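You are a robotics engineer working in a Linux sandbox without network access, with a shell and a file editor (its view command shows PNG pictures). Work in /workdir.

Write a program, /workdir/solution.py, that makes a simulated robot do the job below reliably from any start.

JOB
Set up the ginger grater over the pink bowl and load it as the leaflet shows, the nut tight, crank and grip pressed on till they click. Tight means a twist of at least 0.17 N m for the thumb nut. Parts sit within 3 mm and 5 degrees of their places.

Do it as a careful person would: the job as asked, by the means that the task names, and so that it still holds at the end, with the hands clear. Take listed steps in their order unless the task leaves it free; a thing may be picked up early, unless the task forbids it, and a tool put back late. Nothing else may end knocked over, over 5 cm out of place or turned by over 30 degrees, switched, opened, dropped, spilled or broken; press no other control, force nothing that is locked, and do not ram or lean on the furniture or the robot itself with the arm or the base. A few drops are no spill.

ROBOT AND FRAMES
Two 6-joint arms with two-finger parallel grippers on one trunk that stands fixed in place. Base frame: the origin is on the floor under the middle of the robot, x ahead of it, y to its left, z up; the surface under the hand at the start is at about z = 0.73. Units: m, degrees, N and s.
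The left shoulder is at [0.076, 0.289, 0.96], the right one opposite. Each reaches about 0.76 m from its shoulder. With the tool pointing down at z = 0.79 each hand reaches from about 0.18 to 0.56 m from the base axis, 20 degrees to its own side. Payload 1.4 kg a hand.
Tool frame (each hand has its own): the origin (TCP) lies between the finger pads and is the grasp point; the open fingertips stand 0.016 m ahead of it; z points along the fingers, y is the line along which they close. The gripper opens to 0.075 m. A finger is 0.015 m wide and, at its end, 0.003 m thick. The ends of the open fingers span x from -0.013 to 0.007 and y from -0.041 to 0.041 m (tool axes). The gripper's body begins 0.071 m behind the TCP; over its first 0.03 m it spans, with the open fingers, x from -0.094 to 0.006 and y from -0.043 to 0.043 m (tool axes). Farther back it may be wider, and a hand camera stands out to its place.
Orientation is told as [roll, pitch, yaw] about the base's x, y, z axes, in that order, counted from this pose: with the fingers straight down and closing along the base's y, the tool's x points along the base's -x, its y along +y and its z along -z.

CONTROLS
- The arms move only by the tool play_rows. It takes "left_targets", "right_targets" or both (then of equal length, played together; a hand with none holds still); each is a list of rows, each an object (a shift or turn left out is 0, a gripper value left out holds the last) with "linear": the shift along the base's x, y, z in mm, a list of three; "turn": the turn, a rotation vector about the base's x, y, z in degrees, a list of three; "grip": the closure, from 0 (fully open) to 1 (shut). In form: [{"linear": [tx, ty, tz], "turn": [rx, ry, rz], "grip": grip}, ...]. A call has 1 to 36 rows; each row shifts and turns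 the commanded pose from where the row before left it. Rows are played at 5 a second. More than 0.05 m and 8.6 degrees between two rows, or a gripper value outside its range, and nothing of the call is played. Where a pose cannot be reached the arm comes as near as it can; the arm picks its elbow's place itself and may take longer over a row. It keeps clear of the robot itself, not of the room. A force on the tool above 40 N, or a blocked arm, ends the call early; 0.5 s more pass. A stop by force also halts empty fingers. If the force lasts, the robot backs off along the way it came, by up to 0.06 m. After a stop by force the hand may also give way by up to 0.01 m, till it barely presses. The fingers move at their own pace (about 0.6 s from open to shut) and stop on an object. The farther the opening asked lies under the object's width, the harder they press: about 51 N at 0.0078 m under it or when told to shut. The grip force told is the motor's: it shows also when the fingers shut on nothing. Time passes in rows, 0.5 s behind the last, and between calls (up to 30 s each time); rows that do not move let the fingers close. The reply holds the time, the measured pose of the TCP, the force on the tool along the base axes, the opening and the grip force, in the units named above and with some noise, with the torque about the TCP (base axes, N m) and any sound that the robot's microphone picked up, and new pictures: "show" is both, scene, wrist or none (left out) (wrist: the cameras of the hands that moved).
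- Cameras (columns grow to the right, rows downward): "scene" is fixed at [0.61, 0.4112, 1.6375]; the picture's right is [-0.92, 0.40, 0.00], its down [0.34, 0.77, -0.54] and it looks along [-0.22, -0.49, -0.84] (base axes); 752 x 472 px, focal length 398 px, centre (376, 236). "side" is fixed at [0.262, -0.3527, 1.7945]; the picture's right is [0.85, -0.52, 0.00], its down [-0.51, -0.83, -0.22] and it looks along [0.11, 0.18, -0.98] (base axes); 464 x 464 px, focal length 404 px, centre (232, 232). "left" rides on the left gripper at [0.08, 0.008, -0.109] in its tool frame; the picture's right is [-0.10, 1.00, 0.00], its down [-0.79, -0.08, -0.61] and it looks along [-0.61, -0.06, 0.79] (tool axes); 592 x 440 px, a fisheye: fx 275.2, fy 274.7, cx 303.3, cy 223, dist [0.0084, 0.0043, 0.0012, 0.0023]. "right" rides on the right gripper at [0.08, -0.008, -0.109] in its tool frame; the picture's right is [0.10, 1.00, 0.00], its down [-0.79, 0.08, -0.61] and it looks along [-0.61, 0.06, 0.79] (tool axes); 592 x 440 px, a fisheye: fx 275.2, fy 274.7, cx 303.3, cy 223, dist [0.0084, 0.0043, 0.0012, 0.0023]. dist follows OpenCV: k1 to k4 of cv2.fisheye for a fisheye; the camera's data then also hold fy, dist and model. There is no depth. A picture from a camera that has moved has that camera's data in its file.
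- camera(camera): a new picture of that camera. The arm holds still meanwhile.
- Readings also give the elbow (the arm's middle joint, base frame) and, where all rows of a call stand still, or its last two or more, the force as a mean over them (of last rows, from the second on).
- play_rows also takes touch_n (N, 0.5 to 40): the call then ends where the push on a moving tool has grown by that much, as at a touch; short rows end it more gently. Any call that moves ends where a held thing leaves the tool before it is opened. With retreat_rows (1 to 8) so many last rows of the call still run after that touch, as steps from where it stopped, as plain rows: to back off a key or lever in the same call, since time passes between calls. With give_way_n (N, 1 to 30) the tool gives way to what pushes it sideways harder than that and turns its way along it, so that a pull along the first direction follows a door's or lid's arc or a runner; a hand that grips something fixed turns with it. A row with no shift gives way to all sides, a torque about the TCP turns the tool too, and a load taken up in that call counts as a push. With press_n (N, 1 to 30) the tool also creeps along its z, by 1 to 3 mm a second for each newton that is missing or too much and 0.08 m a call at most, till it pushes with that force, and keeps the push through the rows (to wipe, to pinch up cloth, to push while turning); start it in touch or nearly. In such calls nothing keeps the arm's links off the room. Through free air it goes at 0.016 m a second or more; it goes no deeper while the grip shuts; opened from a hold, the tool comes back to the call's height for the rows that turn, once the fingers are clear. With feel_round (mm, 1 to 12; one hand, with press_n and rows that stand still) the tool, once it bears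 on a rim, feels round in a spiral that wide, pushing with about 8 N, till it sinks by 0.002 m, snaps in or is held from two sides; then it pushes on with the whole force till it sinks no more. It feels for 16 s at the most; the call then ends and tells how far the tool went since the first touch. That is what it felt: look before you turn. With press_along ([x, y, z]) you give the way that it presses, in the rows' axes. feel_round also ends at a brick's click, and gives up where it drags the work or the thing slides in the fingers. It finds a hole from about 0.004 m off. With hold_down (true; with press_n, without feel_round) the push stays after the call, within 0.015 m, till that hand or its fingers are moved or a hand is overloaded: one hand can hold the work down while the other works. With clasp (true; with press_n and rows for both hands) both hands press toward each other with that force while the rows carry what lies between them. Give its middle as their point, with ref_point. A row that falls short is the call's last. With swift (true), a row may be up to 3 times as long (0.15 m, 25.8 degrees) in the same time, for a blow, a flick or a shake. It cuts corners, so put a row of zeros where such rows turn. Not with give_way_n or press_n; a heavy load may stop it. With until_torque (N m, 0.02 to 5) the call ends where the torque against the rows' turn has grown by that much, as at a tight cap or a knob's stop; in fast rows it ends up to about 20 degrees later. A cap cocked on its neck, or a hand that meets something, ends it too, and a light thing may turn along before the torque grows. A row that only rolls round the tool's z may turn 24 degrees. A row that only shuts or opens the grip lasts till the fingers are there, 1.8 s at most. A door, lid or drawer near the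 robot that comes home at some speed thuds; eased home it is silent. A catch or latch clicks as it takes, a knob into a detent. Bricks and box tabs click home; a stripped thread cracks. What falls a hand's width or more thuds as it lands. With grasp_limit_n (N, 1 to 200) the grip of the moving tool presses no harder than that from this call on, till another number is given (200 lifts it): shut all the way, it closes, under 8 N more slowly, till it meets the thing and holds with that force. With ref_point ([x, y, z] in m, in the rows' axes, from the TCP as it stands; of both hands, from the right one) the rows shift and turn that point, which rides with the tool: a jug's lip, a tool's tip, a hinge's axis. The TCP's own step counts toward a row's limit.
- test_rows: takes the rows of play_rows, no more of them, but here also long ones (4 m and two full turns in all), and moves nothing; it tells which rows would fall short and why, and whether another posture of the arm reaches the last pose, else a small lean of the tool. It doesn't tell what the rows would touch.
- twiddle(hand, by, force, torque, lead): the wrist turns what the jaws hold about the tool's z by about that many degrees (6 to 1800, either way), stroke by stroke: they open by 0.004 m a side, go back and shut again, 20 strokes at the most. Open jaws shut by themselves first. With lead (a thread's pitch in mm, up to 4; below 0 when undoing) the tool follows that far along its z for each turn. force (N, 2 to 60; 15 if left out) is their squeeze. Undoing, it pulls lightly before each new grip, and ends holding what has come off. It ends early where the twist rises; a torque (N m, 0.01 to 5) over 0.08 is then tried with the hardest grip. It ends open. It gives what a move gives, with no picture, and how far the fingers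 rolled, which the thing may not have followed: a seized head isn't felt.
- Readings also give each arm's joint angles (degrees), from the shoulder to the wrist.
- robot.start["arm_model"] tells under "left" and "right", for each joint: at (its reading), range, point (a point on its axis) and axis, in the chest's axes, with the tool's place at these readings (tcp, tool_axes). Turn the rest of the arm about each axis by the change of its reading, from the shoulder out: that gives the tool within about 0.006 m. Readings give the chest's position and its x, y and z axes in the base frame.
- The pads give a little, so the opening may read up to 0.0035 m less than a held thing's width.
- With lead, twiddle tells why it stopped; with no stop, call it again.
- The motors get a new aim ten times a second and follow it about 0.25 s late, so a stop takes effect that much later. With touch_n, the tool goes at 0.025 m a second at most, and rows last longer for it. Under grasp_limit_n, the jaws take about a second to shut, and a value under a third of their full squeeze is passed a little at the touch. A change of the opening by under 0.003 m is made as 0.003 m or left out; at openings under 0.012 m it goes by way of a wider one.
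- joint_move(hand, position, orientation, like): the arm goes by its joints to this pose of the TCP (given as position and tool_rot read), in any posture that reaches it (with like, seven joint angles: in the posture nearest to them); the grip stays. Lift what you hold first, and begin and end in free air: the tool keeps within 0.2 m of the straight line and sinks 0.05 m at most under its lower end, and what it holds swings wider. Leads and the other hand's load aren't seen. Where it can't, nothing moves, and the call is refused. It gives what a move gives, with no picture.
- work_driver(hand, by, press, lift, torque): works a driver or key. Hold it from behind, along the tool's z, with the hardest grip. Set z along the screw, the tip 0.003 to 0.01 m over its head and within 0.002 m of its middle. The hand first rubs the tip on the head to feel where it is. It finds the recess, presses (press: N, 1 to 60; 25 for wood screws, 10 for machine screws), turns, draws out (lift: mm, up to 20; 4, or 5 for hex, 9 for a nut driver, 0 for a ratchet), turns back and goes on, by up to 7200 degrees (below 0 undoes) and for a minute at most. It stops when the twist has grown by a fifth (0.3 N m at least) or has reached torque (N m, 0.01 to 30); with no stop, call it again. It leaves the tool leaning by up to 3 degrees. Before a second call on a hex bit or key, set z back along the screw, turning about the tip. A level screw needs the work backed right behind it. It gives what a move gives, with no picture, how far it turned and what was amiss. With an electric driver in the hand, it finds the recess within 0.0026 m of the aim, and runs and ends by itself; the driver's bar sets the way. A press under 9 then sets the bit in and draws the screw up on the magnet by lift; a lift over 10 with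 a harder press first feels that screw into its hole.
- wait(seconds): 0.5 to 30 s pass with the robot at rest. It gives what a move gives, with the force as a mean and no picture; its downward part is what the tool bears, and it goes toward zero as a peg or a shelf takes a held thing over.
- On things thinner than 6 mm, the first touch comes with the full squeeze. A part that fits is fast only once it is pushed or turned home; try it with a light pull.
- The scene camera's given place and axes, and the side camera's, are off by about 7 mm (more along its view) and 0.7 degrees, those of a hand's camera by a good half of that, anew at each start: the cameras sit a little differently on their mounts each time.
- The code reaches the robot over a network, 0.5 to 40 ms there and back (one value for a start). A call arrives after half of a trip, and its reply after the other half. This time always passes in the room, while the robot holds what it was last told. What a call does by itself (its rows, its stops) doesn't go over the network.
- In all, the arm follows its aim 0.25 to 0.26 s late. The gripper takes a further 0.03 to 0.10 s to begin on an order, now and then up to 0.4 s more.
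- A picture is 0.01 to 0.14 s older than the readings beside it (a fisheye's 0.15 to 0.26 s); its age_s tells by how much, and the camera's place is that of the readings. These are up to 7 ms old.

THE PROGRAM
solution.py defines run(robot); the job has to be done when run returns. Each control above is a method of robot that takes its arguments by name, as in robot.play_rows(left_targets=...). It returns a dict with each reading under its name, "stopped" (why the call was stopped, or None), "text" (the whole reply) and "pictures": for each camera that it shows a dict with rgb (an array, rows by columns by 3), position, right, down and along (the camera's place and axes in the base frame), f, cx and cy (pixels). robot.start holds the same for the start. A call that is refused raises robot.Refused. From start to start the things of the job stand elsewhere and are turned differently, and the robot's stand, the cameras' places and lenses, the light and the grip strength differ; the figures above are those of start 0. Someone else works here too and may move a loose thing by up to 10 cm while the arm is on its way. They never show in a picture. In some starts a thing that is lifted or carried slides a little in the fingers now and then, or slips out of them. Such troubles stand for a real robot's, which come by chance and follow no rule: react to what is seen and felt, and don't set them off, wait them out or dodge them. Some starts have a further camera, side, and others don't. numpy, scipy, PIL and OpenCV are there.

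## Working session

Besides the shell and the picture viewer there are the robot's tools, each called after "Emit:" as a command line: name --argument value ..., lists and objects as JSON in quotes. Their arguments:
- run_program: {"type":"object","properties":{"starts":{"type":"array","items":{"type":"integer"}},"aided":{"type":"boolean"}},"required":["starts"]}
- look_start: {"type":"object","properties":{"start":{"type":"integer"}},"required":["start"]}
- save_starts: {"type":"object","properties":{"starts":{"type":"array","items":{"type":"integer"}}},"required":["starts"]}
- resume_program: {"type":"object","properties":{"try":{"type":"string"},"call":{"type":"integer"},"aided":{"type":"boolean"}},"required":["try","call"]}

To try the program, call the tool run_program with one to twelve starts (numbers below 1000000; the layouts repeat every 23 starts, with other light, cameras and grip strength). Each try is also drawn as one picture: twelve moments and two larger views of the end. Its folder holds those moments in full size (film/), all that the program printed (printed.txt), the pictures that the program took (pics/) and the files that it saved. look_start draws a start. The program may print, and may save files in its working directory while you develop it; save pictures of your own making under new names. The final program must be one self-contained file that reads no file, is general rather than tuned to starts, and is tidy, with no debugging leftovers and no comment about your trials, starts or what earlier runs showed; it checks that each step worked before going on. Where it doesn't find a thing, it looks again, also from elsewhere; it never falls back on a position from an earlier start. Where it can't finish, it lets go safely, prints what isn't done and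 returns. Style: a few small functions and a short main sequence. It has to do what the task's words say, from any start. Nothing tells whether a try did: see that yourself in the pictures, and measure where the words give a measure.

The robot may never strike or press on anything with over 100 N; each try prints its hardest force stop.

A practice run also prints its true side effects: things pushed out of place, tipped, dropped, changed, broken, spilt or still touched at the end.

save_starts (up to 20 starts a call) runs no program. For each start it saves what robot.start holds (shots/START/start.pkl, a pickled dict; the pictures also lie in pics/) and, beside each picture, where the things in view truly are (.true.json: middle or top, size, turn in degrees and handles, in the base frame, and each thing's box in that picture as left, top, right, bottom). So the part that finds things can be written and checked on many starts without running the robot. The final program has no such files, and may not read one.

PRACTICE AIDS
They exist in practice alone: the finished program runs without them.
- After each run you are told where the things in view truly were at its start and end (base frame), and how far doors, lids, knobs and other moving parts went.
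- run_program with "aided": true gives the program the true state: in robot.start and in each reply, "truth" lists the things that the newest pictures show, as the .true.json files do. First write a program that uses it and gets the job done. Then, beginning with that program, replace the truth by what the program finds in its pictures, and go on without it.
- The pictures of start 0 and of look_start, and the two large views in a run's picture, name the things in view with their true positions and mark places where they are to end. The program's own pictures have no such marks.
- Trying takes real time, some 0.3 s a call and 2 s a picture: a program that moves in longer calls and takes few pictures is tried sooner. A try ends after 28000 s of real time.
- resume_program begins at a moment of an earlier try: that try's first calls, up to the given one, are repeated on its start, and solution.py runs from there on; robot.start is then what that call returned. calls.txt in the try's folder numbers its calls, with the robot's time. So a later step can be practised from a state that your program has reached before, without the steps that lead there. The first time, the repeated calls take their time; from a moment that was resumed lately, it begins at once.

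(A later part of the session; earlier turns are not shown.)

Emit:
run_program --starts '[183,184,185,186,187,188,189,190,191,193,194,195]'

```text
start 183: the program ran to its end; ended at 2022 s after 1595 calls; force stops 0; side effects: none; picture: runs/076_start183/film.png
truly, at the start (base frame, m): grater base middle [0.512, 0.019, 0.745], turned 115.0 degrees; catch bowl middle [0.529, 0.32, 0.76], turned -81.0 degrees; grater column middle [0.424, -0.284, 0.765], turned -122.0 degrees; drum housing middle [0.665, -0.446, 0.778], turned 174.0 degrees; grating drum middle [0.365, 0.291, 0.764], turned 58.0 degrees; feed hopper middle [0.661, -0.12, 0.758], turned -95.0 degrees; ginger chunk middle [0.395, 0.491, 0.748], turned -21.0 degrees; ginger chunk middle [0.685, 0.235, 0.748], turned -59.0 degrees; pusher middle [0.62, -0.231, 0.764], turned -101.0 degrees; thumb nut middle [0.558, -0.224, 0.739], turned -71.0 degrees; grater crank middle [0.341, 0.05, 0.74], turned 153.0 degrees; crank grip middle [0.559, -0.386, 0.742], turned 102.0 degrees; drum cradle middle [0.37, 0.299, 0.742], turned -122.0 degrees
truly, at the end (base frame, m): grater base middle [0.433, -0.057, 0.745], turned -113.0 degrees; catch bowl middle [0.449, -0.022, 0.774], turned -139.0 degrees; grater column middle [0.399, -0.108, 0.779], turned -113.0 degrees; drum housing middle [0.411, -0.107, 0.844], turned -111.0 degrees; grating drum middle [0.413, -0.104, 0.847], turned 159.0 degrees; feed hopper middle [0.412, -0.105, 0.907], turned -111.0 degrees; ginger chunk middle [0.408, -0.116, 0.89], turned -144.0 degrees; ginger chunk middle [0.418, -0.094, 0.89], turned 16.0 degrees; pusher middle [0.412, -0.105, 0.943], turned -111.0 degrees; thumb nut middle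 [0.362, -0.092, 0.76], turned 172.0 degrees; grater crank middle [0.389, -0.159, 0.821], turned 162.0 degrees; crank grip middle [0.381, -0.173, 0.792], turned -21.0 degrees; drum cradle middle [0.37, 0.299, 0.742], turned -122.0 degrees
crank: the crank does not go in
The grater is set up and loaded.

start 184: the program ran to its end; ended at 1791 s after 1318 calls; force stops 0; side effects: none; picture: runs/076_start184/film.png
truly, at the start (base frame, m): grater base middle [0.462, -0.01, 0.745], turned 8.0 degrees; catch bowl middle [0.605, 0.185, 0.76], turned 108.0 degrees; grater column middle [0.667, -0.059, 0.765], turned -173.0 degrees; drum housing middle [0.602, -0.198, 0.778], turned -95.0 degrees; grating drum middle [0.365, 0.166, 0.764], turned 98.0 degrees; feed hopper middle [0.52, -0.355, 0.758], turned 180.0 degrees; ginger chunk middle [0.449, 0.218, 0.748], turned 70.0 degrees; ginger chunk middle [0.487, 0.151, 0.748], turned -65.0 degrees; pusher middle [0.552, -0.424, 0.764], turned 57.0 degrees; thumb nut middle [0.477, -0.558, 0.739], turned -2.0 degrees; grater crank middle [0.435, -0.243, 0.74], turned 63.0 degrees; crank grip middle [0.386, -0.411, 0.742], turned 21.0 degrees; drum cradle middle [0.363, 0.175, 0.742], turned -82.0 degrees
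truly, at the end (base frame, m): grater base middle [0.409, -0.041, 0.745], turned -107.0 degrees; catch bowl middle [0.42, -0.005, 0.774], turned 88.0 degrees; grater column middle [0.381, -0.095, 0.779], turned -107.0 degrees; drum housing middle [0.393, -0.093, 0.844], turned -105.0 degrees; grating drum middle [0.393, -0.09, 0.847], turned 166.0 degrees; feed hopper middle [0.393, -0.092, 0.907], turned -105.0 degrees; ginger chunk middle [0.392, -0.101, 0.89], turned -31.0 degrees; ginger chunk middle [0.397, -0.076, 0.89], turned 34.0 degrees; pusher middle [0.394, -0.092, 0.942], turned 75.0 degrees; thumb nut middle [0.342, -0.084, 0.76], turned -124.0 degrees; grater crank middle [0.376, -0.147, 0.821], turned 168.0 degrees; crank grip middle [0.369, -0.161, 0.793], turned -14.0 degrees; drum cradle middle [0.363, 0.175, 0.742], turned -82.0 degrees
setting the base in reach: the base lies the other way round
The grater is set up and loaded.

start 185: the program ran to its end; ended at 1283 s after 983 calls; force stops 0; side effects: none; picture: runs/076_start185/film.png
truly, at the start (base frame, m): grater base middle [0.328, 0.068, 0.745], turned -91.0 degrees; catch bowl middle [0.542, 0.296, 0.76], turned -111.0 degrees; grater column middle [0.499, 0.0, 0.765], turned 173.0 degrees; drum housing middle [0.602, 0.147, 0.778], turned -72.0 degrees; grating drum middle [0.388, 0.37, 0.764], turned 106.0 degrees; feed hopper middle [0.587, 0.056, 0.758], turned 167.0 degrees; ginger chunk middle [0.372, 0.26, 0.748], turned 57.0 degrees; ginger chunk middle [0.338, 0.213, 0.748], turned -18.0 degrees; pusher middle [0.375, -0.201, 0.764], turned 138.0 degrees; thumb nut middle [0.479, -0.201, 0.739], turned 25.0 degrees; grater crank middle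 [0.426, -0.129, 0.74], turned 17.0 degrees; crank grip middle [0.427, -0.364, 0.742], turned 41.0 degrees; drum cradle middle [0.386, 0.379, 0.742], turned -74.0 degrees
truly, at the end (base frame, m): grater base middle [0.328, 0.067, 0.745], turned -91.0 degrees; catch bowl middle [0.33, 0.107, 0.774], turned -147.0 degrees; grater column middle [0.316, 0.007, 0.779], turned -91.0 degrees; drum housing middle [0.327, 0.013, 0.844], turned -90.0 degrees; grating drum middle [0.327, 0.016, 0.847], turned -180.0 degrees; feed hopper middle [0.327, 0.014, 0.907], turned 91.0 degrees; ginger chunk middle [0.327, 0.002, 0.89], turned 132.0 degrees; ginger chunk middle [0.327, 0.029, 0.89], turned -20.0 degrees; pusher middle [0.327, 0.015, 0.943], turned -89.0 degrees; thumb nut middle [0.275, 0.008, 0.76], turned 78.0 degrees; grater crank middle [0.325, -0.044, 0.821], turned -177.0 degrees; crank grip middle [0.322, -0.06, 0.792], turned 0.0 degrees; drum cradle middle [0.385, 0.379, 0.742], turned -74.0 degrees
The grater is set up and loaded.

start 186: the program ran to its end; ended at 1628 s after 1344 calls; force stops 0; side effects: none; picture: runs/076_start186/film.png
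truly, at the start (base frame, m): grater base middle [0.379, -0.07, 0.745], turned 27.0 degrees; catch bowl middle [0.437, 0.233, 0.76], turned -100.0 degrees; grater column middle [0.257, -0.237, 0.765], turned -119.0 degrees; drum housing middle [0.543, -0.248, 0.778], turned -6.0 degrees; grating drum middle [0.272, 0.166, 0.764], turned 106.0 degrees; feed hopper middle [0.442, -0.223, 0.758], turned -167.0 degrees; ginger chunk middle [0.439, 0.099, 0.748], turned 0.0 degrees; ginger chunk middle [0.582, 0.279, 0.748], turned 178.0 degrees; pusher middle [0.284, -0.338, 0.764], turned -4.0 degrees; thumb nut middle [0.583, -0.423, 0.739], turned -5.0 degrees; grater crank middle [0.412, -0.394, 0.74], turned -87.0 degrees; crank grip middle [0.342, -0.457, 0.742], turned 38.0 degrees; drum cradle middle [0.269, 0.175, 0.742], turned -74.0 degrees
truly, at the end (base frame, m): grater base middle [0.342, -0.04, 0.745], turned -113.0 degrees; catch bowl middle [0.357, -0.005, 0.774], turned -134.0 degrees; grater column middle [0.308, -0.091, 0.779], turned -113.0 degrees; drum housing middle [0.32, -0.09, 0.844], turned -112.0 degrees; grating drum middle [0.322, -0.087, 0.847], turned 158.0 degrees; feed hopper middle [0.32, -0.089, 0.907], turned -113.0 degrees; ginger chunk middle [0.317, -0.098, 0.89], turned 69.0 degrees; ginger chunk middle [0.325, -0.074, 0.89], turned 67.0 degrees; pusher middle [0.319, -0.089, 0.943], turned -113.0 degrees; thumb nut middle [0.271, -0.075, 0.76], turned 16.0 degrees; grater crank middle [0.298, -0.141, 0.821], turned 160.0 degrees; crank grip middle [0.29, -0.155, 0.792], turned -22.0 degrees; drum cradle middle [0.269, 0.175, 0.742], turned -74.0 degrees
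The grater is set up and loaded.

start 187: the program ran to its end; ended at 2004 s after 1470 calls; force stops 0; side effects: none; picture: runs/076_start187/film.png
truly, at the start (base frame, m): grater base middle [0.529, -0.121, 0.745], turned 172.0 degrees; catch bowl middle [0.545, 0.14, 0.76], turned 159.0 degrees; grater column middle [0.351, -0.222, 0.765], turned -10.0 degrees; drum housing middle [0.627, -0.306, 0.778], turned -30.0 degrees; grating drum middle [0.386, 0.141, 0.764], turned 77.0 degrees; feed hopper middle [0.5, -0.604, 0.758], turned -133.0 degrees; ginger chunk middle [0.359, 0.024, 0.748], turned -36.0 degrees; ginger chunk middle [0.405, 0.314, 0.748], turned 85.0 degrees; pusher middle [0.37, -0.46, 0.764], turned 171.0 degrees; thumb nut middle [0.66, -0.492, 0.739], turned 47.0 degrees; grater crank middle [0.492, -0.318, 0.74], turned 137.0 degrees; crank grip middle [0.553, -0.474, 0.742], turned 151.0 degrees; drum cradle middle [0.389, 0.15, 0.742], turned -103.0 degrees
truly, at the end (base frame, m): grater base middle [0.435, -0.069, 0.745], turned -119.0 degrees; catch bowl middle [0.454, -0.036, 0.774], turned 139.0 degrees; grater column middle [0.396, -0.116, 0.779], turned -119.0 degrees; drum housing middle [0.408, -0.117, 0.844], turned -120.0 degrees; grating drum middle [0.41, -0.114, 0.847], turned 149.0 degrees; feed hopper middle [0.409, -0.115, 0.907], turned -120.0 degrees; ginger chunk middle [0.416, -0.101, 0.89], turned 67.0 degrees; ginger chunk middle [0.405, -0.125, 0.89], turned -172.0 degrees; pusher middle [0.408, -0.115, 0.942], turned -120.0 degrees; thumb nut middle [0.36, -0.097, 0.76], turned 116.0 degrees; grater crank middle [0.377, -0.165, 0.821], turned 152.0 degrees; crank grip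 middle [0.367, -0.177, 0.793], turned -31.0 degrees; drum cradle middle [0.388, 0.15, 0.742], turned -104.0 degrees
first ginger: the ginger has toppled in the hopper
The grater is set up and loaded.

start 188: the program ran to its end; ended at 1543 s after 1165 calls; force stops 0; side effects: none; picture: runs/076_start188/film.png
truly, at the start (base frame, m): grater base middle [0.313, -0.03, 0.745], turned -119.0 degrees; catch bowl middle [0.525, 0.181, 0.76], turned 91.0 degrees; grater column middle [0.273, -0.187, 0.765], turned -87.0 degrees; drum housing middle [0.522, 0.016, 0.778], turned 54.0 degrees; grating drum middle [0.253, 0.185, 0.764], turned 74.0 degrees; feed hopper middle [0.323, -0.243, 0.758], turned -174.0 degrees; ginger chunk middle [0.393, 0.32, 0.748], turned -78.0 degrees; ginger chunk middle [0.438, 0.276, 0.748], turned -18.0 degrees; pusher middle [0.31, -0.551, 0.764], turned 28.0 degrees; thumb nut middle [0.457, -0.171, 0.739], turned 135.0 degrees; grater crank middle [0.338, -0.396, 0.74], turned -134.0 degrees; crank grip middle [0.243, -0.423, 0.742], turned 104.0 degrees; drum cradle middle [0.256, 0.194, 0.742], turned -106.0 degrees
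truly, at the end (base frame, m): grater base middle [0.376, 0.024, 0.745], turned -111.0 degrees; catch bowl middle [0.39, 0.06, 0.775], turned 68.0 degrees; grater column middle [0.343, -0.028, 0.779], turned -110.0 degrees; drum housing middle [0.356, -0.027, 0.844], turned -112.0 degrees; grating drum middle [0.357, -0.024, 0.847], turned 158.0 degrees; feed hopper middle [0.356, -0.025, 0.907], turned -111.0 degrees; ginger chunk middle [0.351, -0.038, 0.89], turned -47.0 degrees; ginger chunk middle [0.363, -0.01, 0.89], turned -157.0 degrees; pusher middle [0.356, -0.025, 0.942], turned 69.0 degrees; thumb nut middle [0.306, -0.014, 0.76], turned 127.0 degrees; grater crank middle [0.332, -0.078, 0.821], turned 161.0 degrees; crank grip middle [0.324, -0.092, 0.793], turned -22.0 degrees; drum cradle middle [0.256, 0.194, 0.742], turned -106.0 degrees
second ginger: the second_ginger is not where it was
The grater is set up and loaded.

start 189: the program ran to its end; ended at 1553 s after 1200 calls; force stops 0; side effects: none; picture: runs/076_start189/film.png
truly, at the start (base frame, m): grater base middle [0.484, 0.081, 0.745], turned -74.0 degrees; catch bowl middle [0.608, 0.302, 0.76], turned -179.0 degrees; grater column middle [0.44, -0.235, 0.765], turned 93.0 degrees; drum housing middle [0.57, -0.096, 0.778], turned 96.0 degrees; grating drum middle [0.299, 0.235, 0.764], turned 72.0 degrees; feed hopper middle [0.544, -0.316, 0.758], turned 24.0 degrees; ginger chunk middle [0.501, 0.393, 0.748], turned -23.0 degrees; ginger chunk middle [0.502, 0.467, 0.748], turned -40.0 degrees; pusher middle [0.399, -0.318, 0.764], turned 129.0 degrees; thumb nut middle [0.396, -0.148, 0.739], turned 133.0 degrees; grater crank middle [0.463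, -0.488, 0.74], turned 180.0 degrees; crank grip middle [0.311, 0.006, 0.742], turned -39.0 degrees; drum cradle middle [0.302, 0.244, 0.742], turned -108.0 degrees
truly, at the end (base frame, m): grater base middle [0.378, 0.054, 0.745], turned -93.0 degrees; catch bowl middle [0.381, 0.093, 0.774], turned 122.0 degrees; grater column middle [0.363, -0.005, 0.779], turned -93.0 degrees; drum housing middle [0.374, 0.0, 0.844], turned -92.0 degrees; grating drum middle [0.375, 0.004, 0.847], turned 178.0 degrees; feed hopper middle [0.374, 0.002, 0.907], turned 88.0 degrees; ginger chunk middle [0.373, -0.015, 0.89], turned -68.0 degrees; ginger chunk middle [0.375, 0.012, 0.89], turned -88.0 degrees; pusher middle [0.373, 0.003, 0.942], turned -92.0 degrees; thumb nut middle [0.323, -0.003, 0.76], turned 64.0 degrees; grater crank middle [0.37, -0.056, 0.821], turned -179.0 degrees; crank grip middle [0.367, -0.071, 0.793], turned -2.0 degrees; drum cradle middle [0.302, 0.244, 0.742], turned -108.0 degrees
setting the base in reach: the base is not where it was
The grater is set up and loaded.

start 190: the program ran to its end; ended at 1492 s after 1118 calls; force stops 0; side effects: none; picture: runs/076_start190/film.png
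truly, at the start (base frame, m): grater base middle [0.476, 0.113, 0.745], turned -11.0 degrees; catch bowl middle [0.338, 0.487, 0.76], turned -154.0 degrees; grater column middle [0.385, -0.218, 0.765], turned 4.0 degrees; drum housing middle [0.374, -0.34, 0.778], turned 30.0 degrees; grating drum middle [0.304, 0.282, 0.764], turned 76.0 degrees; feed hopper middle [0.512, -0.069, 0.758], turned 171.0 degrees; ginger chunk middle [0.486, 0.411, 0.748], turned -59.0 degrees; ginger chunk middle [0.47, 0.503, 0.748], turned 117.0 degrees; pusher middle [0.598, -0.305, 0.764], turned -84.0 degrees; thumb nut middle [0.504, -0.327, 0.739], turned -168.0 degrees; grater crank middle [0.3, -0.219, 0.74], turned 91.0 degrees; crank grip middle [0.486, -0.259, 0.742], turned 105.0 degrees; drum cradle middle [0.306, 0.291, 0.742], turned -104.0 degrees
truly, at the end (base frame, m): grater base middle [0.374, 0.044, 0.745], turned -102.0 degrees; catch bowl middle [0.382, 0.082, 0.774], turned 131.0 degrees; grater column middle [0.35, -0.012, 0.779], turned -102.0 degrees; drum housing middle [0.362, -0.009, 0.844], turned -100.0 degrees; grating drum middle [0.362, -0.005, 0.847], turned 170.0 degrees; feed hopper middle [0.362, -0.007, 0.907], turned 80.0 degrees; ginger chunk middle [0.36, -0.019, 0.89], turned -94.0 degrees; ginger chunk middle [0.363, 0.006, 0.89], turned 32.0 degrees; pusher middle [0.361, -0.006, 0.943], turned -100.0 degrees; thumb nut middle [0.311, -0.004, 0.76], turned 102.0 degrees; grater crank middle [0.351, -0.064, 0.821], turned 173.0 degrees; crank grip middle [0.347, -0.08, 0.792], turned -10.0 degrees; drum cradle middle [0.303, 0.292, 0.742], turned -107.0 degrees
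setting the base in reach: the base lies the other way round
second ginger: the second_ginger slipped out of the fingers
The grater is set up and loaded.

start 191: the program ran to its end; ended at 1611 s after 1237 calls; force stops 0; side effects: none; picture: runs/076_start191/film.png
truly, at the start (base frame, m): grater base middle [0.459, -0.043, 0.745], turned -14.0 degrees; catch bowl middle [0.614, 0.207, 0.76], turned 103.0 degrees; grater column middle [0.574, -0.334, 0.765], turned 63.0 degrees; drum housing middle [0.453, -0.223, 0.778], turned -177.0 degrees; grating drum middle [0.462, 0.228, 0.764], turned 114.0 degrees; feed hopper middle [0.448, -0.32, 0.758], turned -63.0 degrees; ginger chunk middle [0.571, 0.427, 0.748], turned -55.0 degrees; ginger chunk middle [0.553, 0.324, 0.748], turned -95.0 degrees; pusher middle [0.492, -0.523, 0.764], turned -57.0 degrees; thumb nut middle [0.516, -0.416, 0.739], turned -106.0 degrees; grater crank middle [0.425, -0.419, 0.74], turned 21.0 degrees; crank grip middle [0.366, -0.302, 0.742], turned -84.0 degrees; drum cradle middle [0.458, 0.237, 0.742], turned -66.0 degrees
truly, at the end (base frame, m): grater base middle [0.417, 0.03, 0.745], turned -103.0 degrees; catch bowl middle [0.426, 0.067, 0.774], turned 32.0 degrees; grater column middle [0.393, -0.026, 0.779], turned -103.0 degrees; drum housing middle [0.405, -0.023, 0.844], turned -105.0 degrees; grating drum middle [0.406, -0.02, 0.847], turned 165.0 degrees; feed hopper middle [0.405, -0.022, 0.907], turned 75.0 degrees; ginger chunk middle [0.408, -0.011, 0.89], turned -115.0 degrees; ginger chunk middle [0.401, -0.036, 0.89], turned -115.0 degrees; pusher middle [0.405, -0.021, 0.942], turned 75.0 degrees; thumb nut middle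 [0.353, -0.018, 0.76], turned 87.0 degrees; grater crank middle [0.387, -0.077, 0.821], turned 167.0 degrees; crank grip middle [0.38, -0.092, 0.793], turned -15.0 degrees; drum cradle middle [0.458, 0.236, 0.742], turned -66.0 degrees
The grater is set up and loaded.

start 193: the program ran to its end; ended at 603 s after 312 calls; force stops 0; side effects: rotary grip is still touched; picture: runs/076_start193/film.png
truly, at the start (base frame, m): grater base middle [0.479, 0.054, 0.745], turned 15.0 degrees; catch bowl middle [0.552, 0.291, 0.76], turned 167.0 degrees; grater column middle [0.687, 0.073, 0.765], turned 140.0 degrees; drum housing middle [0.507, -0.124, 0.778], turned 38.0 degrees; grating drum middle [0.422, 0.237, 0.764], turned 95.0 degrees; feed hopper middle [0.644, -0.088, 0.758], turned 83.0 degrees; ginger chunk middle [0.665, 0.273, 0.748], turned 76.0 degrees; ginger chunk middle [0.672, 0.339, 0.748], turned -54.0 degrees; pusher middle [0.399, -0.319, 0.764], turned 121.0 degrees; thumb nut middle [0.468, -0.216, 0.739], turned -148.0 degrees; grater crank middle [0.774, -0.304, 0.74], turned 92.0 degrees; crank grip middle [0.555, -0.297, 0.742], turned -34.0 degrees; drum cradle middle [0.421, 0.247, 0.742], turned -85.0 degrees
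truly, at the end (base frame, m): grater base middle [0.418, 0.023, 0.745], turned -90.0 degrees; catch bowl middle [0.552, 0.291, 0.76], turned 167.0 degrees; grater column middle [0.687, 0.073, 0.765], turned 140.0 degrees; drum housing middle [0.556, -0.095, 0.778], turned -19.0 degrees; grating drum middle [0.422, 0.237, 0.764], turned 95.0 degrees; feed hopper middle [0.644, -0.088, 0.758], turned 83.0 degrees; ginger chunk middle [0.665, 0.273, 0.748], turned 76.0 degrees; ginger chunk middle [0.672, 0.339, 0.748], turned -54.0 degrees; pusher middle [0.399, -0.319, 0.764], turned 121.0 degrees; thumb nut middle [0.468, -0.216, 0.739], turned -148.0 degrees; grater crank middle [0.599, -0.309, 0.74], turned 93.0 degrees; crank grip middle [0.558, -0.299, 0.779], turned -37.0 degrees; drum cradle middle [0.421, 0.247, 0.742], turned -85.0 degrees; tape measure middle [0.89, -0.45, 0.763], turned -78.0 degrees; leaflet middle [0.861, -0.019, 0.863], turned -91.0 degrees
setting the base in reach: there is no room to put the grip down
setting the base in reach: no grasp suits the pusher
setting the base in reach: no grasp suits the pusher
setting the base in reach: no grasp suits the pusher
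setting the base in reach: no grasp suits the pusher
setting the base in reach: no grasp suits the pusher
setting the base in reach: no grasp suits the pusher
setting the base in reach: no grasp suits the pusher
Not done: setting the base in reach, bowl, column, thumb nut, housing, drum, crank, grip, letting the crank hang, hopper, first ginger, second ginger, pusher

start 194: the program ran to its end; ended at 1539 s after 1162 calls; force stops 0; side effects: none; picture: runs/076_start194/film.png
truly, at the start (base frame, m): grater base middle [0.395, -0.021, 0.745], turned -157.0 degrees; catch bowl middle [0.499, 0.242, 0.76], turned -25.0 degrees; grater column middle [0.303, -0.242, 0.765], turned -80.0 degrees; drum housing middle [0.618, -0.141, 0.778], turned 103.0 degrees; grating drum middle [0.287, 0.225, 0.764], turned 85.0 degrees; feed hopper middle [0.483, -0.268, 0.758], turned -103.0 degrees; ginger chunk middle [0.441, 0.409, 0.748], turned 66.0 degrees; ginger chunk middle [0.487, 0.125, 0.748], turned -175.0 degrees; pusher middle [0.632, -0.25, 0.764], turned -51.0 degrees; thumb nut middle [0.287, -0.461, 0.739], turned -97.0 degrees; grater crank middle [0.608, -0.412, 0.74], turned -92.0 degrees; crank grip middle [0.584, -0.04, 0.742], turned 80.0 degrees; drum cradle middle [0.288, 0.235, 0.742], turned -95.0 degrees
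truly, at the end (base frame, m): grater base middle [0.41, -0.011, 0.745], turned -111.0 degrees; catch bowl middle [0.425, 0.025, 0.774], turned -67.0 degrees; grater column middle [0.378, -0.063, 0.779], turned -111.0 degrees; drum housing middle [0.391, -0.062, 0.844], turned -110.0 degrees; grating drum middle [0.392, -0.059, 0.847], turned 160.0 degrees; feed hopper middle [0.392, -0.06, 0.907], turned -110.0 degrees; ginger chunk middle [0.388, -0.07, 0.89], turned 2.0 degrees; ginger chunk middle [0.396, -0.044, 0.89], turned -19.0 degrees; pusher middle [0.392, -0.06, 0.942], turned -110.0 degrees; thumb nut middle [0.341, -0.049, 0.76], turned -29.0 degrees; grater crank middle [0.369, -0.114, 0.821], turned 162.0 degrees; crank grip middle [0.361, -0.128, 0.792], turned -20.0 degrees; drum cradle middle [0.289, 0.234, 0.742], turned -95.0 degrees
The grater is set up and loaded.

start 195: the program ran to its end; ended at 1457 s after 1064 calls; force stops 0; side effects: none; picture: runs/076_start195/film.png
truly, at the start (base frame, m): grater base middle [0.423, -0.041, 0.745], turned -26.0 degrees; catch bowl middle [0.536, 0.238, 0.76], turned -69.0 degrees; grater column middle [0.484, -0.211, 0.765], turned -105.0 degrees; drum housing middle [0.601, -0.407, 0.778], turned 24.0 degrees; grating drum middle [0.31, 0.15, 0.764], turned 78.0 degrees; feed hopper middle [0.445, -0.294, 0.758], turned -32.0 degrees; ginger chunk middle [0.46, 0.465, 0.748], turned -116.0 degrees; ginger chunk middle [0.307, 0.287, 0.748], turned 88.0 degrees; pusher middle [0.419, -0.533, 0.764], turned 24.0 degrees; thumb nut middle [0.366, -0.181, 0.739], turned -17.0 degrees; grater crank middle [0.419, -0.39, 0.74], turned -155.0 degrees; crank grip middle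 [0.37, -0.254, 0.742], turned -84.0 degrees; drum cradle middle [0.312, 0.159, 0.742], turned -102.0 degrees; leaflet middle [0.689, -0.129, 0.863], turned -86.0 degrees
truly, at the end (base frame, m): grater base middle [0.404, 0.031, 0.745], turned -109.0 degrees; catch bowl middle [0.416, 0.068, 0.774], turned -63.0 degrees; grater column middle [0.374, -0.022, 0.779], turned -109.0 degrees; drum housing middle [0.386, -0.02, 0.844], turned -108.0 degrees; grating drum middle [0.387, -0.017, 0.847], turned 162.0 degrees; feed hopper middle [0.386, -0.018, 0.907], turned 72.0 degrees; ginger chunk middle [0.381, -0.028, 0.89], turned -178.0 degrees; ginger chunk middle [0.389, -0.005, 0.89], turned -5.0 degrees; pusher middle [0.386, -0.018, 0.943], turned 72.0 degrees; thumb nut middle [0.336, -0.009, 0.76], turned 29.0 degrees; grater crank middle [0.367, -0.074, 0.821], turned 165.0 degrees; crank grip middle [0.36, -0.088, 0.792], turned -18.0 degrees; drum cradle middle [0.312, 0.159, 0.742], turned -102.0 degrees
The grater is set up and loaded.
```

```bash
cd /workdir; cat src/67_grasps*; X="> travel\|set_jaws\|> take_hold\| see \| grp \|scan\|> find\|LAG" C=170 ./L 076_start193 20 320 | head -80
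```

```text
# ---------------------------------------------------------------- choosing grasps

LIFT = (0, 0, 35)


def opening(width, spare=24):
    return np.minimum(width + spare, 75)


@functools.cache
def sound_grasps(kind, aside=0):
    """Which of a kind's grasps keep the rest of the hand off the part, even if it is so far aside."""
    gaps = [gap_to([(kind.shape, EYE)], *hand_balls(kind.grasps @ shift(x, 0, -back), widths)) for x in both(aside)
            for back, widths in ((0, kind.widths + 6), (0, opening(kind.widths)), (15, opening(kind.widths)))]
    return np.min(gaps, 0) > 1


def elbow_room(arm, thing, joints, widths):
    """How much room the arm has round it while it handles a thing, for each set of joint angles."""
    centres, radii = arm_balls(arm, joints, widths)
    gaps = [gap_to(obstacles(arm.world, thing), centres, radii), 4 * ((centres[..., 2] - 1.2 * radii).min(1) - TABLE),
            15 + fence_gap(arm.world, centres, radii) / 4]
    return np.min(gaps + [gap_to_arm(arm.other, [arm.other.read], centres, radii)] if arm.other.busy else gaps, 0)


def blind(arm, thing, tools):
    """Whether other things hide the thing from the hand's camera just before each grasp."""
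    sight = at(tools, np.linspace(arm.camera.place[:3, 3] - (0, 0, 50), (8, 0, -12), 12))
    return gap_to(obstacles(arm.world, thing), sight, np.full(12, 4)) < 0


def grasp_costs(arm, thing, poses, away, spare=24, push=(0, 0, 0), kind=None):
    """How awkward it is to hold the thing, by pose, fold and grasp, and to move it away so far."""
    kind = kind or thing.kind
    if len(poses) > 4:
        return np.vstack([grasp_costs(arm, thing, poses[i:i + 4], away, spare, push, kind) for i in range(0, len(poses), 4)])
    tools = (np.array(poses)[:, None] @ kind.folds)[:, :, None] @ kind.grasps
    costs = np.full(tools.shape[:3], np.inf)
    index = np.argwhere(sound_grasps(kind) & (tools[..., 2, 2] < 0.1))
    tools = tools[tuple(index.T)]
    joints = arm.joints_for(np.array([tools, tools @ shift(z=-45), shift(*away) @ tools]))
    strain = arm.strain(joints[0], push) if norm(push) else 0 * joints[0]
    room = np.minimum(slack(joints).min(0), slack(joints[0] + strain))
    keep = room > 2
    if keep.any():
        widths = np.tile(opening(kind.widths[index[keep, 2]], spare), 3)
        gap = elbow_room(arm, thing, joints[:, keep].reshape(-1, 6), widths).reshape(3, -1).min(0)
        tilt = np.degrees(np.arccos(np.clip(-tools[keep, 2, 2], -1, 1)))
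        effort = norm(strain[keep]) / 15 if norm(push) else tilt / 45
        risk = 4 * arm.dread(joints[1, keep]) + (6 * blind(arm, thing, tools[keep]) if away is LIFT else 0)
        costs[tuple(index[keep].T)] = np.where(gap > 2.5, 10 / room[keep] + 12 / np.maximum(gap, 1) + effort ** 2 + risk, np.inf)
    return costs + (kind.widths < 10) + ~sound_grasps(kind, 3)


def best_grasp(arm, thing, kind, push=(0, 0, 0), angle=0):
    """The tool's place, and the width, to push a fitted thing with, or to turn it clockwise."""
    before, after = grasp_costs(arm, thing, [thing.pose, thing.pose @ turn("z", -angle)], (0, 0, 0), 20, push, kind)
    costs = before + np.minimum(after, 10)
    if np.isinf(costs.min()):
        raise Setback(f"the {arm.side} hand cannot get at the {thing.name}")
    fold, grasp = np.unravel_index(costs.argmin(), costs.shape)
    return kind.folds[fold] @ kind.grasps[grasp], kind.widths[grasp]


def lifting_cost(thing, *without):
    """How awkward it is at best to pick a thing up, or would be without some others."""
    known = {other: other.known for other in without}
    for other in without:
        other.known = 0.0
    cost = min(grasp_costs(arm, thing, [thing.pose], LIFT).min() for arm in thing.world.arms if not arm.busy)
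    for other in without:
        other.known = known[other]
    return cost


def hindrance(thing):
    """The neighbour, if any, that has to make way before a thing can be picked up."""
    world, cost = thing.world, lifting_cost(thing)
    neighbours = [t for t in world.loose if t not in (thing, world.base, world.drum) and norm(t.middle - thing.middle) < 200]
    if cost > 7:
        costs = {t: lifting_cost(thing, t) + 7 for t in neighbours if lifting_cost(t) < 7}
        return min((t for t in costs if costs[t] < cost), key=costs.get, default=None)


def on_top(world, points):
    """How far each set of points lies within the part of the table that the things stood on at first."""
    planes = ConvexHull(world.table).equations
    return -(points[..., :2] @ planes[:, :2].T + planes[:, 2]).max((-2, -1))


def landings(thing, count):
    """Stances to put a thing down in. One that has fallen over may be let go aslant, so that it drops onto another side."""
    kind, chance = thing.kind, thing.world.chance
    if not thing.fallen:
        return kind.rests[0]
    ways = chance.choice([0, stance_near(kind.falls, thing.pose)[0]] * 3 + [*range(len(kind.falls))], count)
    slants = chance.integers(2, size=count) * np.where(ways, 22, 10)
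    poses = turn("x", slants) @ turn("z", chance.uniform(0, 360, count)) @ kind.falls[ways]
    return shift(z=-at(poses, kind.shape.corners)[..., 2].min(1)) @ poses


def free_spots(thing, *kept):
    """Random poses on the table in which a thing is well clear of all others, and of the room that is kept free."""
    world, kind = thing.world, thing.kind
    tried, wanted = (5000, 900) if thing.fallen else (3000, 80)
    spots = world.chance.uniform(world.table.min(0), world.table.max(0), (tried, 2))
    spots = spots[np.hypot(spots[:, 0] - 60, abs(spots[:, 1]) - 300) < 580]
    poses = on_table(*spots.T, world.chance.uniform(0, 360, len(spots))) @ landings(thing, len(spots))
    skins = at(poses, kind.skin)
    gaps = gap_to(obstacles(world, thing) + [(BASE.shape, pose) for pose in (*world.kept, *kept)], skins, np.zeros(len(kind.skin)))
    gaps = np.minimum(gaps, on_top(world, skins) + 18)
    return poses[gaps > np.clip(np.sort(gaps)[-wanted], 10, 30)][:max(wanted, 500)]


def at_rest(thing, pose):
    return on_table(*pose[:2, 3]) @ stance_near(thing.kind.falls, pose)[1]


def spot_costs(arms, thing, spots):
    """How awkward it is to lift a thing, by arm, spot and grasp."""
    return np.hstack([[grasp_costs(arm, thing, some, LIFT).min(1) for arm in arms] for some in np.array_split(spots, 1 + len(spots) // 5)])


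def next_hop(thing, goal):
    """The arm, grasp and width to pick a thing up with, and where to put it down for another grasp if that pays.
    The goal tells what each grasp costs each arm in the end."""
    arms = [arm for arm in thing.world.arms if not arm.busy]
    here = np.array([grasp_costs(arm, thing, [thing.pose], LIFT)[0] for arm in arms])
    here *= thing.world.chance.uniform(1, 1.15, here.shape)
    ahead = final = np.array([goal(arm) for arm in arms])
    if (here + final[:, None]).min() > 8:
        spots = free_spots(thing)[:3000 // len(thing.kind.folds)]
        down = spot_costs(arms, thing, spots)
        up = spot_costs(arms, thing, [at_rest(thing, spot) for spot in spots]) if thing.fallen else down
        for _ in range(3):
            via = down + (up + ahead[:, None]).min((0, 2))[:, None] + 2
            ahead = np.minimum(final, via.min(1, initial=np.inf))
    costs = here + ahead[:, None]
    if np.isinf(costs.min()):
        raise Setback(f"no grasp suits the {thing.name}")
    index, fold, grasp = np.unravel_index(costs.argmin(), costs.shape)
    stop = spots[via[index, :, grasp].argmin()] if ahead[index, grasp] < final[index, grasp] else None
    return arms[index], thing.kind.folds[fold] @ thing.kind.grasps[grasp], thing.kind.widths[grasp], stop


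 0 STEP finding the parts
 21 > inspect crank
 23 base 4.6/0.48 bowl 2.8/1.58 drum 4.5/3.84 hous 4.6/0.71 colu 2.8/0.66 push 4.1/2.90 cran 2.8/0.26 ging 1.3/1.32 seco 1.1/0.75 nut 3.3/3.53 grip 2.8/0.80 hopp 3.6/3.82
 23 SNAP 0 cpu 50.27 t 76.50
 23 STEP setting the base in reach
 23 > inspect base
 26 plan [485.5 59.1] 15.36 (0 509 -74 -46) (1 441 43 -102) (housing hopper)
 26 > clear_away housing
 26 > fetch housing _
 26 > inspect housing
 29 > pick right housing [-2.7 0. 95.5 0. 160. 0.] 41.80
 43 > put_aside right ..
 43 > set_down right [426.5 -197.4 730. 0. 0. 39.4]
 54 slid 6.68 of 16 F 3.39
 54 > let_go right _
 57 > inspect base
 60 plan [485.6 59.5] 15.39 (0 520 31 -5) (1 486 2 -30) (0 493 -11 -35) (0 488 -41 -49) (1 435 50 -94) ()
 60 > drag _ 0 .. ..
 74 hauled [50.8 -54.7 1.1] of [46.9 -48.9 0.] align 0.83 w 7.80 F [3.2 -4.6 -1.]
 74 > let_go left
 77 > inspect base
 79 plan [521.7 31.8] -7.19 (1 479 47 -22) (0 492 -27 -54) (1 462 25 -78) (1 439 45 -95) ()
 79 > drag _ 1 .. ..
 97 hauled [-64.1 -1.2 -1.1] of [-58.7 4.1 0.] align 0.83 w 5.40 F [-18.4 4.3 0.3]
 97 > let_go right
 100 > inspect base
 103 plan [481.6 38.8] -21.82 (0 492 -20 -49) (1 423 38 -95) ()
 103 > drag _ 0 .. ..
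 122 hauled [7. -93.4 -2.1] of [5.9 -89.7 0.] align 0.97 w 7.50 F [8.4 -9.9 1.6]
 122 > let_go right
 125 > inspect base
 127 plan [492.6 -19.9] -49.81 (1 435 28 -88) (1 440 58 -98) ()
 127 > drag _ 1 .. ..
 144 hauled [-118.4 69.2 0.4] of [-106.9 66.3 0.] align 1.00 w 5.40 F [-10.2 8.9 -0.6]
 144 > let_go right
 147 > inspect base
 150 plan [425.5 28.7] -89.14 (housing)
 150 > clear_away housing
 150 > fetch housing _
 150 > inspect housing
 153 > pick right housing [-2.7 0. 95.5 0. 160. 0.] 41.80
 165 > put_aside right ..
 165 > set_down right [567.9 -211.7 730. 0. 0. -8.2]
 175 slid 2.69 of 16 F 0.07
 175 > let_go right _
 178 > inspect base
 181 plan [425.1 27.2] -89.28 ()
 181 > clear_away crank
 181 > fetch crank _
 181 > inspect crank
 185 > rake crank
 185 > clear_away housing [569.9 -210.1 730. 0. 0. 0.] [700.8 -320.5 730. 0. 0. 0.]
 185 > fetch housing _
 185 > inspect housing
 188 > pick right housing [-4. 0. 59.2 0. 150. 0.] 60.00
 204 > put_aside right ..
 204 > set_down right [564.1 -87. 730. 0. 0. -19.1]
 214 slid 4.84 of 16 F 2.86
 214 > let_go right _
 217 > inspect crank
 220 > rake crank
 233 slid 22.05 of 35 F -0.37
 235 > inspect crank
 238 > inspect crank
 240 > rake crank
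 253 slid 28.87 of 35 F 1.62
 255 > inspect crank
 258 > inspect crank
 260 > rake crank
 260 > clear_away grip [565. -292.3 730. 0. 0. 0.] [536.4 -324.4 730. 0. 0. 0.]
 260 > fetch grip _
 260 > inspect grip
 262 > pick right grip [-7.8 0. 17.5 155.9 -0. 90.] 25
 276 > put_aside right ..
 276 SETBACK there is no room to put the grip down
 276 > put_aside right ..
 276 SETBACK there is no room to put the grip down
 276 > put_aside right ..
 276 SETBACK there is no room to put the grip down
 276 > put_aside right ..
```

```bash
cd /workdir; for r in runs/076*; do echo -n "${r: -3}: "; awk '/STEP grip/{exit} /ROLL/{printf "%s ", $4} / see r drum/{s=$5} /ROLL after/{printf "(%s) | ", s} END{print ""}' $r/log.txt; done; cd dev; python3 t_sh.py '076*'
```

```text
183: -0.69 -0.70 (0.66) | -1.72 0.33 (0.67) | 
184: 1.14 0.55 (0.71) | 
185: -0.02 1.27 (0.69) | 
186: 0.00 0.24 (0.68) | 
187: -10.77 -11.94 (0.74) | 
188: 0.27 -0.17 (0.67) | 
189: 0.66 0.80 (0.69) | 
190: 1.43 2.59 (0.70) | 
191: -0.28 1.75 (0.72) | 
193: 
194: 0.44 0.29 (0.74) | 
195: -2.29 -2.57 (0.62) | 
```

View /workdir/v/a.png

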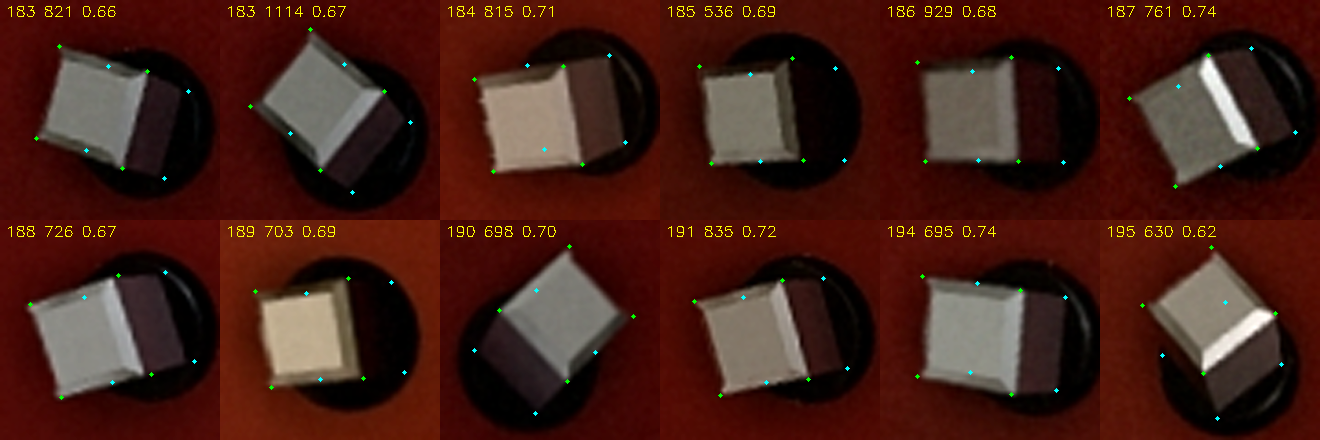

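```bash
cd /workdir; C=140 ./L 076_start193 260 276 | grep -v "put_aside\|no room" | tail -22; cd dev; cat > t_193.py <<'E'
from load import *
import types
d='/workdir/runs/076_start193'
R=pickle.load(open(d+'/rec.pkl','rb')); n,b=R[1]['x']; st,doubt,more=pickle.loads(b)
start=pickle.load(open(sorted(glob.glob('/workdir/shots/*/start.pkl'))[0],'rb'))
w=World(types.SimpleNamespace(start=start)); w.doubt=doubt; w.__dict__.update(more)
for f,dd in zip(w.frames,st):
    f.__dict__.update(dd); f.parent=w if dd['parent']<0 else w.frames[dd['parent']]
arm=w.right; thing=arm.held; print(thing.name,to_step(inv(thing.place)),arm.width,thing.fallen)
spots=free_spots(thing); print(len(spots))
for lift in (0,2,4,8):
    joints = arm.joints_for((shift(z=[[lift], [LIFT[2]]]) @ spots)[:, :, None] @ thing.kind.folds @ inv(thing.place))
    room = slack(joints).min(0); spot, fold = np.nonzero(room > 2)
    c,r=arm_balls(arm,joints[0,spot,fold],arm.width+14)
    gap = elbow_room(arm, thing, joints[0, spot, fold], arm.width + 14)
    print(lift,len(spot),(gap>2).sum(),gap.max(),((c[...,2]-1.2*r).min(1)-TABLE).max())
E
timeout 300 python3 t_193.py
```

```text
 260 > fetch grip _
 260 > inspect grip
 262 > scan _
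 262 see r base 0.97 140 d [1.6 2.1 -0.8 0.1 -0. -0.2] sd 3.58
 262 see r bowl 0.00 0 d [0. 0. -0. 0. 0. 0.] sd 1.74
 262 see r drum 0.78 4 d [0.1 0.1 0.1 -0. 0. 0.] sd 1.49
 262 see r housing 0.86 38 d [-0.7 1.6 0.4 0.1 0. -0.1] sd 1.40
 262 see r column 0.00 0 d [-0. -0. 0. 0. 0. 0.] sd 1.23
 262 see r pusher 0.00 0 d [-0. 0. 0. 0. 0. 0.] sd 1.34
 262 see r hopper 0.70 15 d [1.3 0.7 -0.6 -0.1 0. -0.] sd 1.12
 262 see r ginger 0.00 0 d [0. 0. 0. 0. 0. 0.] sd 1.49
 262 see r second_ginger 0.00 0 d [0. 0. -0. 0. 0. 0.] sd 1.31
 262 see r nut 0.93 44 d [0.2 0.7 0.4 -0.4 -0.1 -0.] sd 0.93
 262 see r grip 0.84 55 d [-0.1 -0.2 0.1 0.1 0.2 -0.] sd 1.00
 262 see r grip 0.84 55 d [-0.2 -0.1 0.1 0.1 0.2 0.] sd 0.65
 262 > find grip
 262 > pick right grip [-7.8 0. 17.5 155.9 -0. 90.] 25
 265 see r grip 0.84 55 d [0.2 1.2 -0.8 0. 0.2 0.2] sd 3.56
 267 see r grip 0.78 57 d [-0.1 -0.1 -0.9 -0.1 0. -0.] sd 1.24
 269 see r grip 0.88 76 d [0.7 0.4 0.1 0. -0.1 0.1] sd 1.06
 276 see r grip 0.87 70 d [-0.5 0.1 1.1 -0.4 -0.6 0.] sd 1.81
 276 > inspect base
grip [  -5.68    0.12   16.78 -156.14    0.34  -89.07] 22.8 False
188
0 524 0 1.4087724466380678 0.35219311165951694
2 524 36 9.408772446638068 2.352193111659517
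4 525 36 17.408772446638068 4.352193111659517
8 530 104 33.40877244663761 8.352193111659517
```

```bash
cd /workdir; ./B 076_start183 'does not go in' 200 2>/dev/null | head -0; X="> travel\|set_jaws\|> take_hold\| grp \|LAG\|slid" C=120 ./L 076_start183 880 1112 | awk '/enter right/{f=1} f' | awk '!/miss/ || (++k%2==0)' | head -70
```

```text
 925 > enter right _ 6.90
 926 see r drum 0.71 53 d [-0.1 -2.3 0.7 0.5 -0.6 0.1] sd 2.08
 926 see r crank 0.89 76 d [-0.1 0.1 -0.1 0. -0.4 0.] sd 0.47
 926 > frame_mouth right _
 927 see l drum 0.86 68 d [0.4 0.6 -0.8 0.6 0.1 -0.] sd 1.40
 927 see l crank 0.82 44 d [-2.6 1.1 0.9 -0.1 -0.8 -0.6] sd 1.32
 928 see l drum 0.86 101 d [-0.6 0.2 -0. 0.2 0.2 -0.] sd 0.60
 931 see l drum 0.86 103 d [-0.2 0.1 0.1 0.1 0.1 -0.] sd 0.41
 931 see l crank 0.63 22 d [0. 0.3 0.5 -0.1 -0.1 0.1] sd 0.85
 932 see r drum 0.70 39 d [-1.2 0. -0.3 -0.1 -0.3 -0.] sd 0.74
 932 see r crank 0.88 77 d [0. -0. -0.1 0. -0.2 0.] sd 0.32
 935 see l drum 0.86 106 d [-0.1 -0. 0. 0.1 0.1 -0.] sd 0.31
 935 see l crank 0.60 20 d [-0.1 0.1 0.3 -0.1 -0.1 0.1] sd 0.71
 936 see r drum 0.82 42 d [-0.4 0. -0.2 -0. -0.1 -0.] sd 0.62
 936 see r crank 0.89 77 d [0. -0. -0.1 0. -0.1 -0.] sd 0.27
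 942 miss [-1.3 1. 10.8 -0.8 0.2 -0.3]
 951 miss [-1. 1.2 11.2 -0.5 -0. 0.7]
 954 see l drum 0.87 106 d [-0.1 0. 0. 0. 0. -0.] sd 0.45
 954 see l crank 0.75 29 d [-1.4 -0.7 1.4 -0.3 -0.4 0.] sd 1.68
 955 see r drum 0.77 45 d [-1.1 -0.6 -0.6 0.1 -0.2 0.] sd 0.92
 955 see r crank 0.89 79 d [0.1 0.2 -0.1 0.1 -0. -0.1] sd 0.60
 962 miss [-0.6 0.3 11. -0.6 -0.3 1.]
 971 miss [-0.5 1.7 11.2 -0.8 0.3 -0.2]
 980 miss [-1.8 0.6 11.6 -0.9 0.2 -1.2]
 981 > frame_mouth right _
 982 see l drum 0.86 103 d [-0.2 -0. -0. -0. 0. 0.] sd 0.58
 982 see l crank 0.77 32 d [-0.2 -0.6 -0.7 0.2 0. -0.1] sd 2.21
 984 see l drum 0.87 105 d [-0.1 0.1 -0. -0. 0. -0.] sd 0.35
 984 see l crank 0.78 33 d [1. 0.5 0.4 -0.2 -0. 0.2] sd 1.30
 985 see r drum 0.68 39 d [-0.3 -0.5 0.1 0.1 -0. 0.1] sd 0.97
 985 see r crank 0.89 79 d [0.1 0.2 0. 0.1 0. 0.] sd 0.68
 992 miss [0.1 0.7 10.6 -0.2 0. -1.5]
1002 miss [-1.5 1.7 10.8 -1. -0.2 -0.6]
1011 miss [-1.3 -0.4 11.3 -0.7 0.1 0.4]
1014 see l drum 0.86 108 d [-0.2 -0. -0.1 0. 0. 0.] sd 0.42
1014 see l crank 0.78 32 d [0.5 -0.2 1.1 -0.2 -0.2 0.1] sd 2.26
1015 see r drum 0.83 46 d [-0.7 0.6 -0.3 -0.2 -0.1 -0.1] sd 1.01
1015 see r crank 0.89 84 d [-0.2 0. 0. -0.2 0.2 -0.1] sd 0.71
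1023 miss [1. 0.5 11.6 -1.1 0.1 0.5]
1032 miss [-1.7 1.7 11.3 -0.9 0.3 0.2]
1041 miss [0.3 -0.5 11.7 -0.7 0.2 -0.8]
1042 > frame_mouth right _
1043 see l drum 0.85 101 d [-0.2 0.1 -0.1 -0. 0. -0.] sd 0.57
1043 see l crank 0.79 31 d [-0.4 -0.8 -0.3 0.1 -0.1 0.] sd 2.26
1045 see l drum 0.87 106 d [-0.1 0.1 -0.1 -0. 0. -0.] sd 0.34
1045 see l crank 0.78 32 d [0.4 0. 0.8 -0.1 -0.1 0.] sd 1.32
1046 see r drum 0.79 43 d [-0.2 0. 0.1 -0. -0. -0.] sd 0.97
1046 see r crank 0.88 82 d [-0.1 0.2 0.1 -0.1 0.2 -0.1] sd 0.67
1053 miss [-0. 1.5 11.5 -0.8 0. -1.7]
1063 miss [-1.8 -0.9 11.8 -0.8 0. -0.9]
1072 miss [0.2 0.5 11.9 -0.9 0.5 0.2]
1075 see l drum 0.85 99 d [-0.3 0.1 -0.1 0. 0. 0.] sd 0.49
1075 see l crank 0.79 32 d [0.2 -0.1 0.7 -0.1 -0.1 -0.1] sd 2.24
1076 see r drum 0.73 39 d [0. 0.2 -0.3 0.1 -0. -0.] sd 1.00
1076 see r crank 0.89 84 d [-0.2 0.1 -0.1 -0. 0.1 -0.] sd 0.71
1084 miss [-1.8 1.1 12.2 -1. 0.1 1.1]
1092 miss [0.1 -1. 12.4 -0.7 0.1 0.6]
1093 SETBACK the crank does not go in
1096 > let_go left
1099 > put_aside right ..
1099 > set_down right [491.2 -207.2 743. 86.2 28. 20.1]
1102 see r crank 0.91 87 d [-0.1 0. -0. 0. 0. 0.] sd 0.77
1108 > let_go right _
1111 ROLL before -1.72
1111 > crank_angle _
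```

```bash
cd /workdir/dev; python3 - <<'E'
from sub import *
redef('75','put_aside','''
def put_aside(arm, spots):
    """Sets the held thing down on the handiest of the spots, even if the fingertips will meet the table a little before it does."""
    thing = arm.held
    for height in (0, 4, 8, 16):
        joints = arm.joints_for((shift(z=[[height], [LIFT[2]]]) @ spots)[:, :, None] @ thing.kind.folds @ inv(thing.place))
        room = slack(joints).min(0)
        spot, fold = np.nonzero(room > 2)
        gap = elbow_room(arm, thing, joints[0, spot, fold], arm.width + 14)
        if (gap > 2).any():
            costs = 10 / room[spot, fold] + 12 / np.maximum(gap - 2, 0.01) + norm(spots[spot, :3, 3] - thing.middle) / 300
            return set_down(arm, spots[spot[costs.argmin()]])
    raise Setback(f"there is no room to put the {thing.name} down")
''')
E
cd ..; for r in runs/074* runs/076*; do echo -n "${r: -3}: "; awk '/STEP/{st=$3 $4} /> enter/{if(on)printf "%s:%d ",nm,k; on=1;k=0;nm=substr(st,1,5); ind=0} on&&/ slid .* of /{ if($5+0<20 && $5!="16" && $5!="7") k++} on&&(/> let_go/||/SETBACK/||/> twist/){printf "%s:%d%s ",nm,k,(/SETBACK/?"!":""); on=0} END{print ""}' $r/log.txt; done
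```

```text
172: bowl:2 colum:2 thumb:1 housi:2 drum:1 crank:2 grip:2 hoppe:2 first:1 secon:1 pushe:2 
173: bowl:2 colum:2 thumb:1 housi:2 drum:1 crank:2 grip:2 hoppe:2 first:1 secon:1 pushe:1 
174: bowl:2 colum:2 thumb:1 housi:2 drum:1 crank:2 grip:3 hoppe:2 first:1! secon:1 pushe:1 
175: bowl:2 colum:2 thumb:1 housi:2 drum:1 crank:2 grip:2 hoppe:2 first:1 secon:1 pushe:1 
176: bowl:2 colum:2 thumb:1 housi:2 drum:1 crank:16! crank:16! crank:16! crank:16! crank:16! 
177: bowl:2 colum:2 thumb:1 housi:2 drum:1 crank:2 grip:2 hoppe:2 first:1 secon:1 pushe:1 
178: bowl:2 colum:2 thumb:3 housi:2 drum:1 crank:2 grip:2 hoppe:2 first:1 secon:1 pushe:1 
179: bowl:2 colum:2 thumb:2 housi:2 drum:1 crank:2 grip:2 hoppe:2 first:1 secon:1 pushe:1 
180: bowl:2 colum:2 thumb:1 housi:2 drum:1 crank:2 grip:2 hoppe:2 first:1 secon:1 pushe:2 
181: bowl:2 colum:2 thumb:1 housi:2 drum:1 crank:2 grip:2 hoppe:2 first:1 secon:1 pushe:2 
182: bowl:2 colum:2 thumb:1 housi:2 drum:1 crank:4 grip:2 hoppe:2 first:1 secon:1 pushe:1 
192: bowl:2 colum:2 thumb:1 housi:2 drum:1 crank:2 grip:2 hoppe:2 first:1 secon:1 pushe:1 
183: bowl:2 colum:2 thumb:5 housi:2 drum:1 crank:16! crank:2 grip:2 hoppe:2 first:1 secon:1 pushe:1 
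184: bowl:2 colum:2 thumb:2 housi:2 drum:1 crank:2 grip:2 hoppe:2 first:1 secon:1 pushe:2 
185: bowl:2 colum:2 thumb:1 housi:2 drum:1 crank:2 grip:3 hoppe:2 first:1 secon:1 pushe:2 
186: bowl:2 colum:2 thumb:1 housi:2 drum:1 crank:2 grip:2 hoppe:2 first:1 secon:1 pushe:2 
187: bowl:2 colum:2 thumb:1 housi:2 drum:1 crank:3 grip:2 hoppe:2 first:1 first:2 first:1 secon:1 pushe:1 
188: bowl:2 colum:2 thumb:1 housi:2 drum:1 crank:2 grip:2 hoppe:2 first:1! secon:1 pushe:1 
189: bowl:2 colum:2 thumb:1 housi:2 drum:1 crank:2 grip:4 hoppe:2 first:1 secon:1 pushe:1 
190: bowl:2 colum:2 thumb:1 housi:2 drum:1 crank:2 grip:2 hoppe:2 first:1! secon:1 pushe:1 
191: bowl:2 colum:2 thumb:1 housi:2 drum:1 crank:2 grip:2 hoppe:2 first:1 secon:1 pushe:1 
193: 
194: bowl:2 colum:2 thumb:1 housi:2 drum:1 crank:2 grip:2 hoppe:2 first:1 secon:1 pushe:1 
195: bowl:2 colum:2 thumb:1 housi:2 drum:1 crank:2 grip:2 hoppe:2 first:1 secon:1 pushe:1 
```

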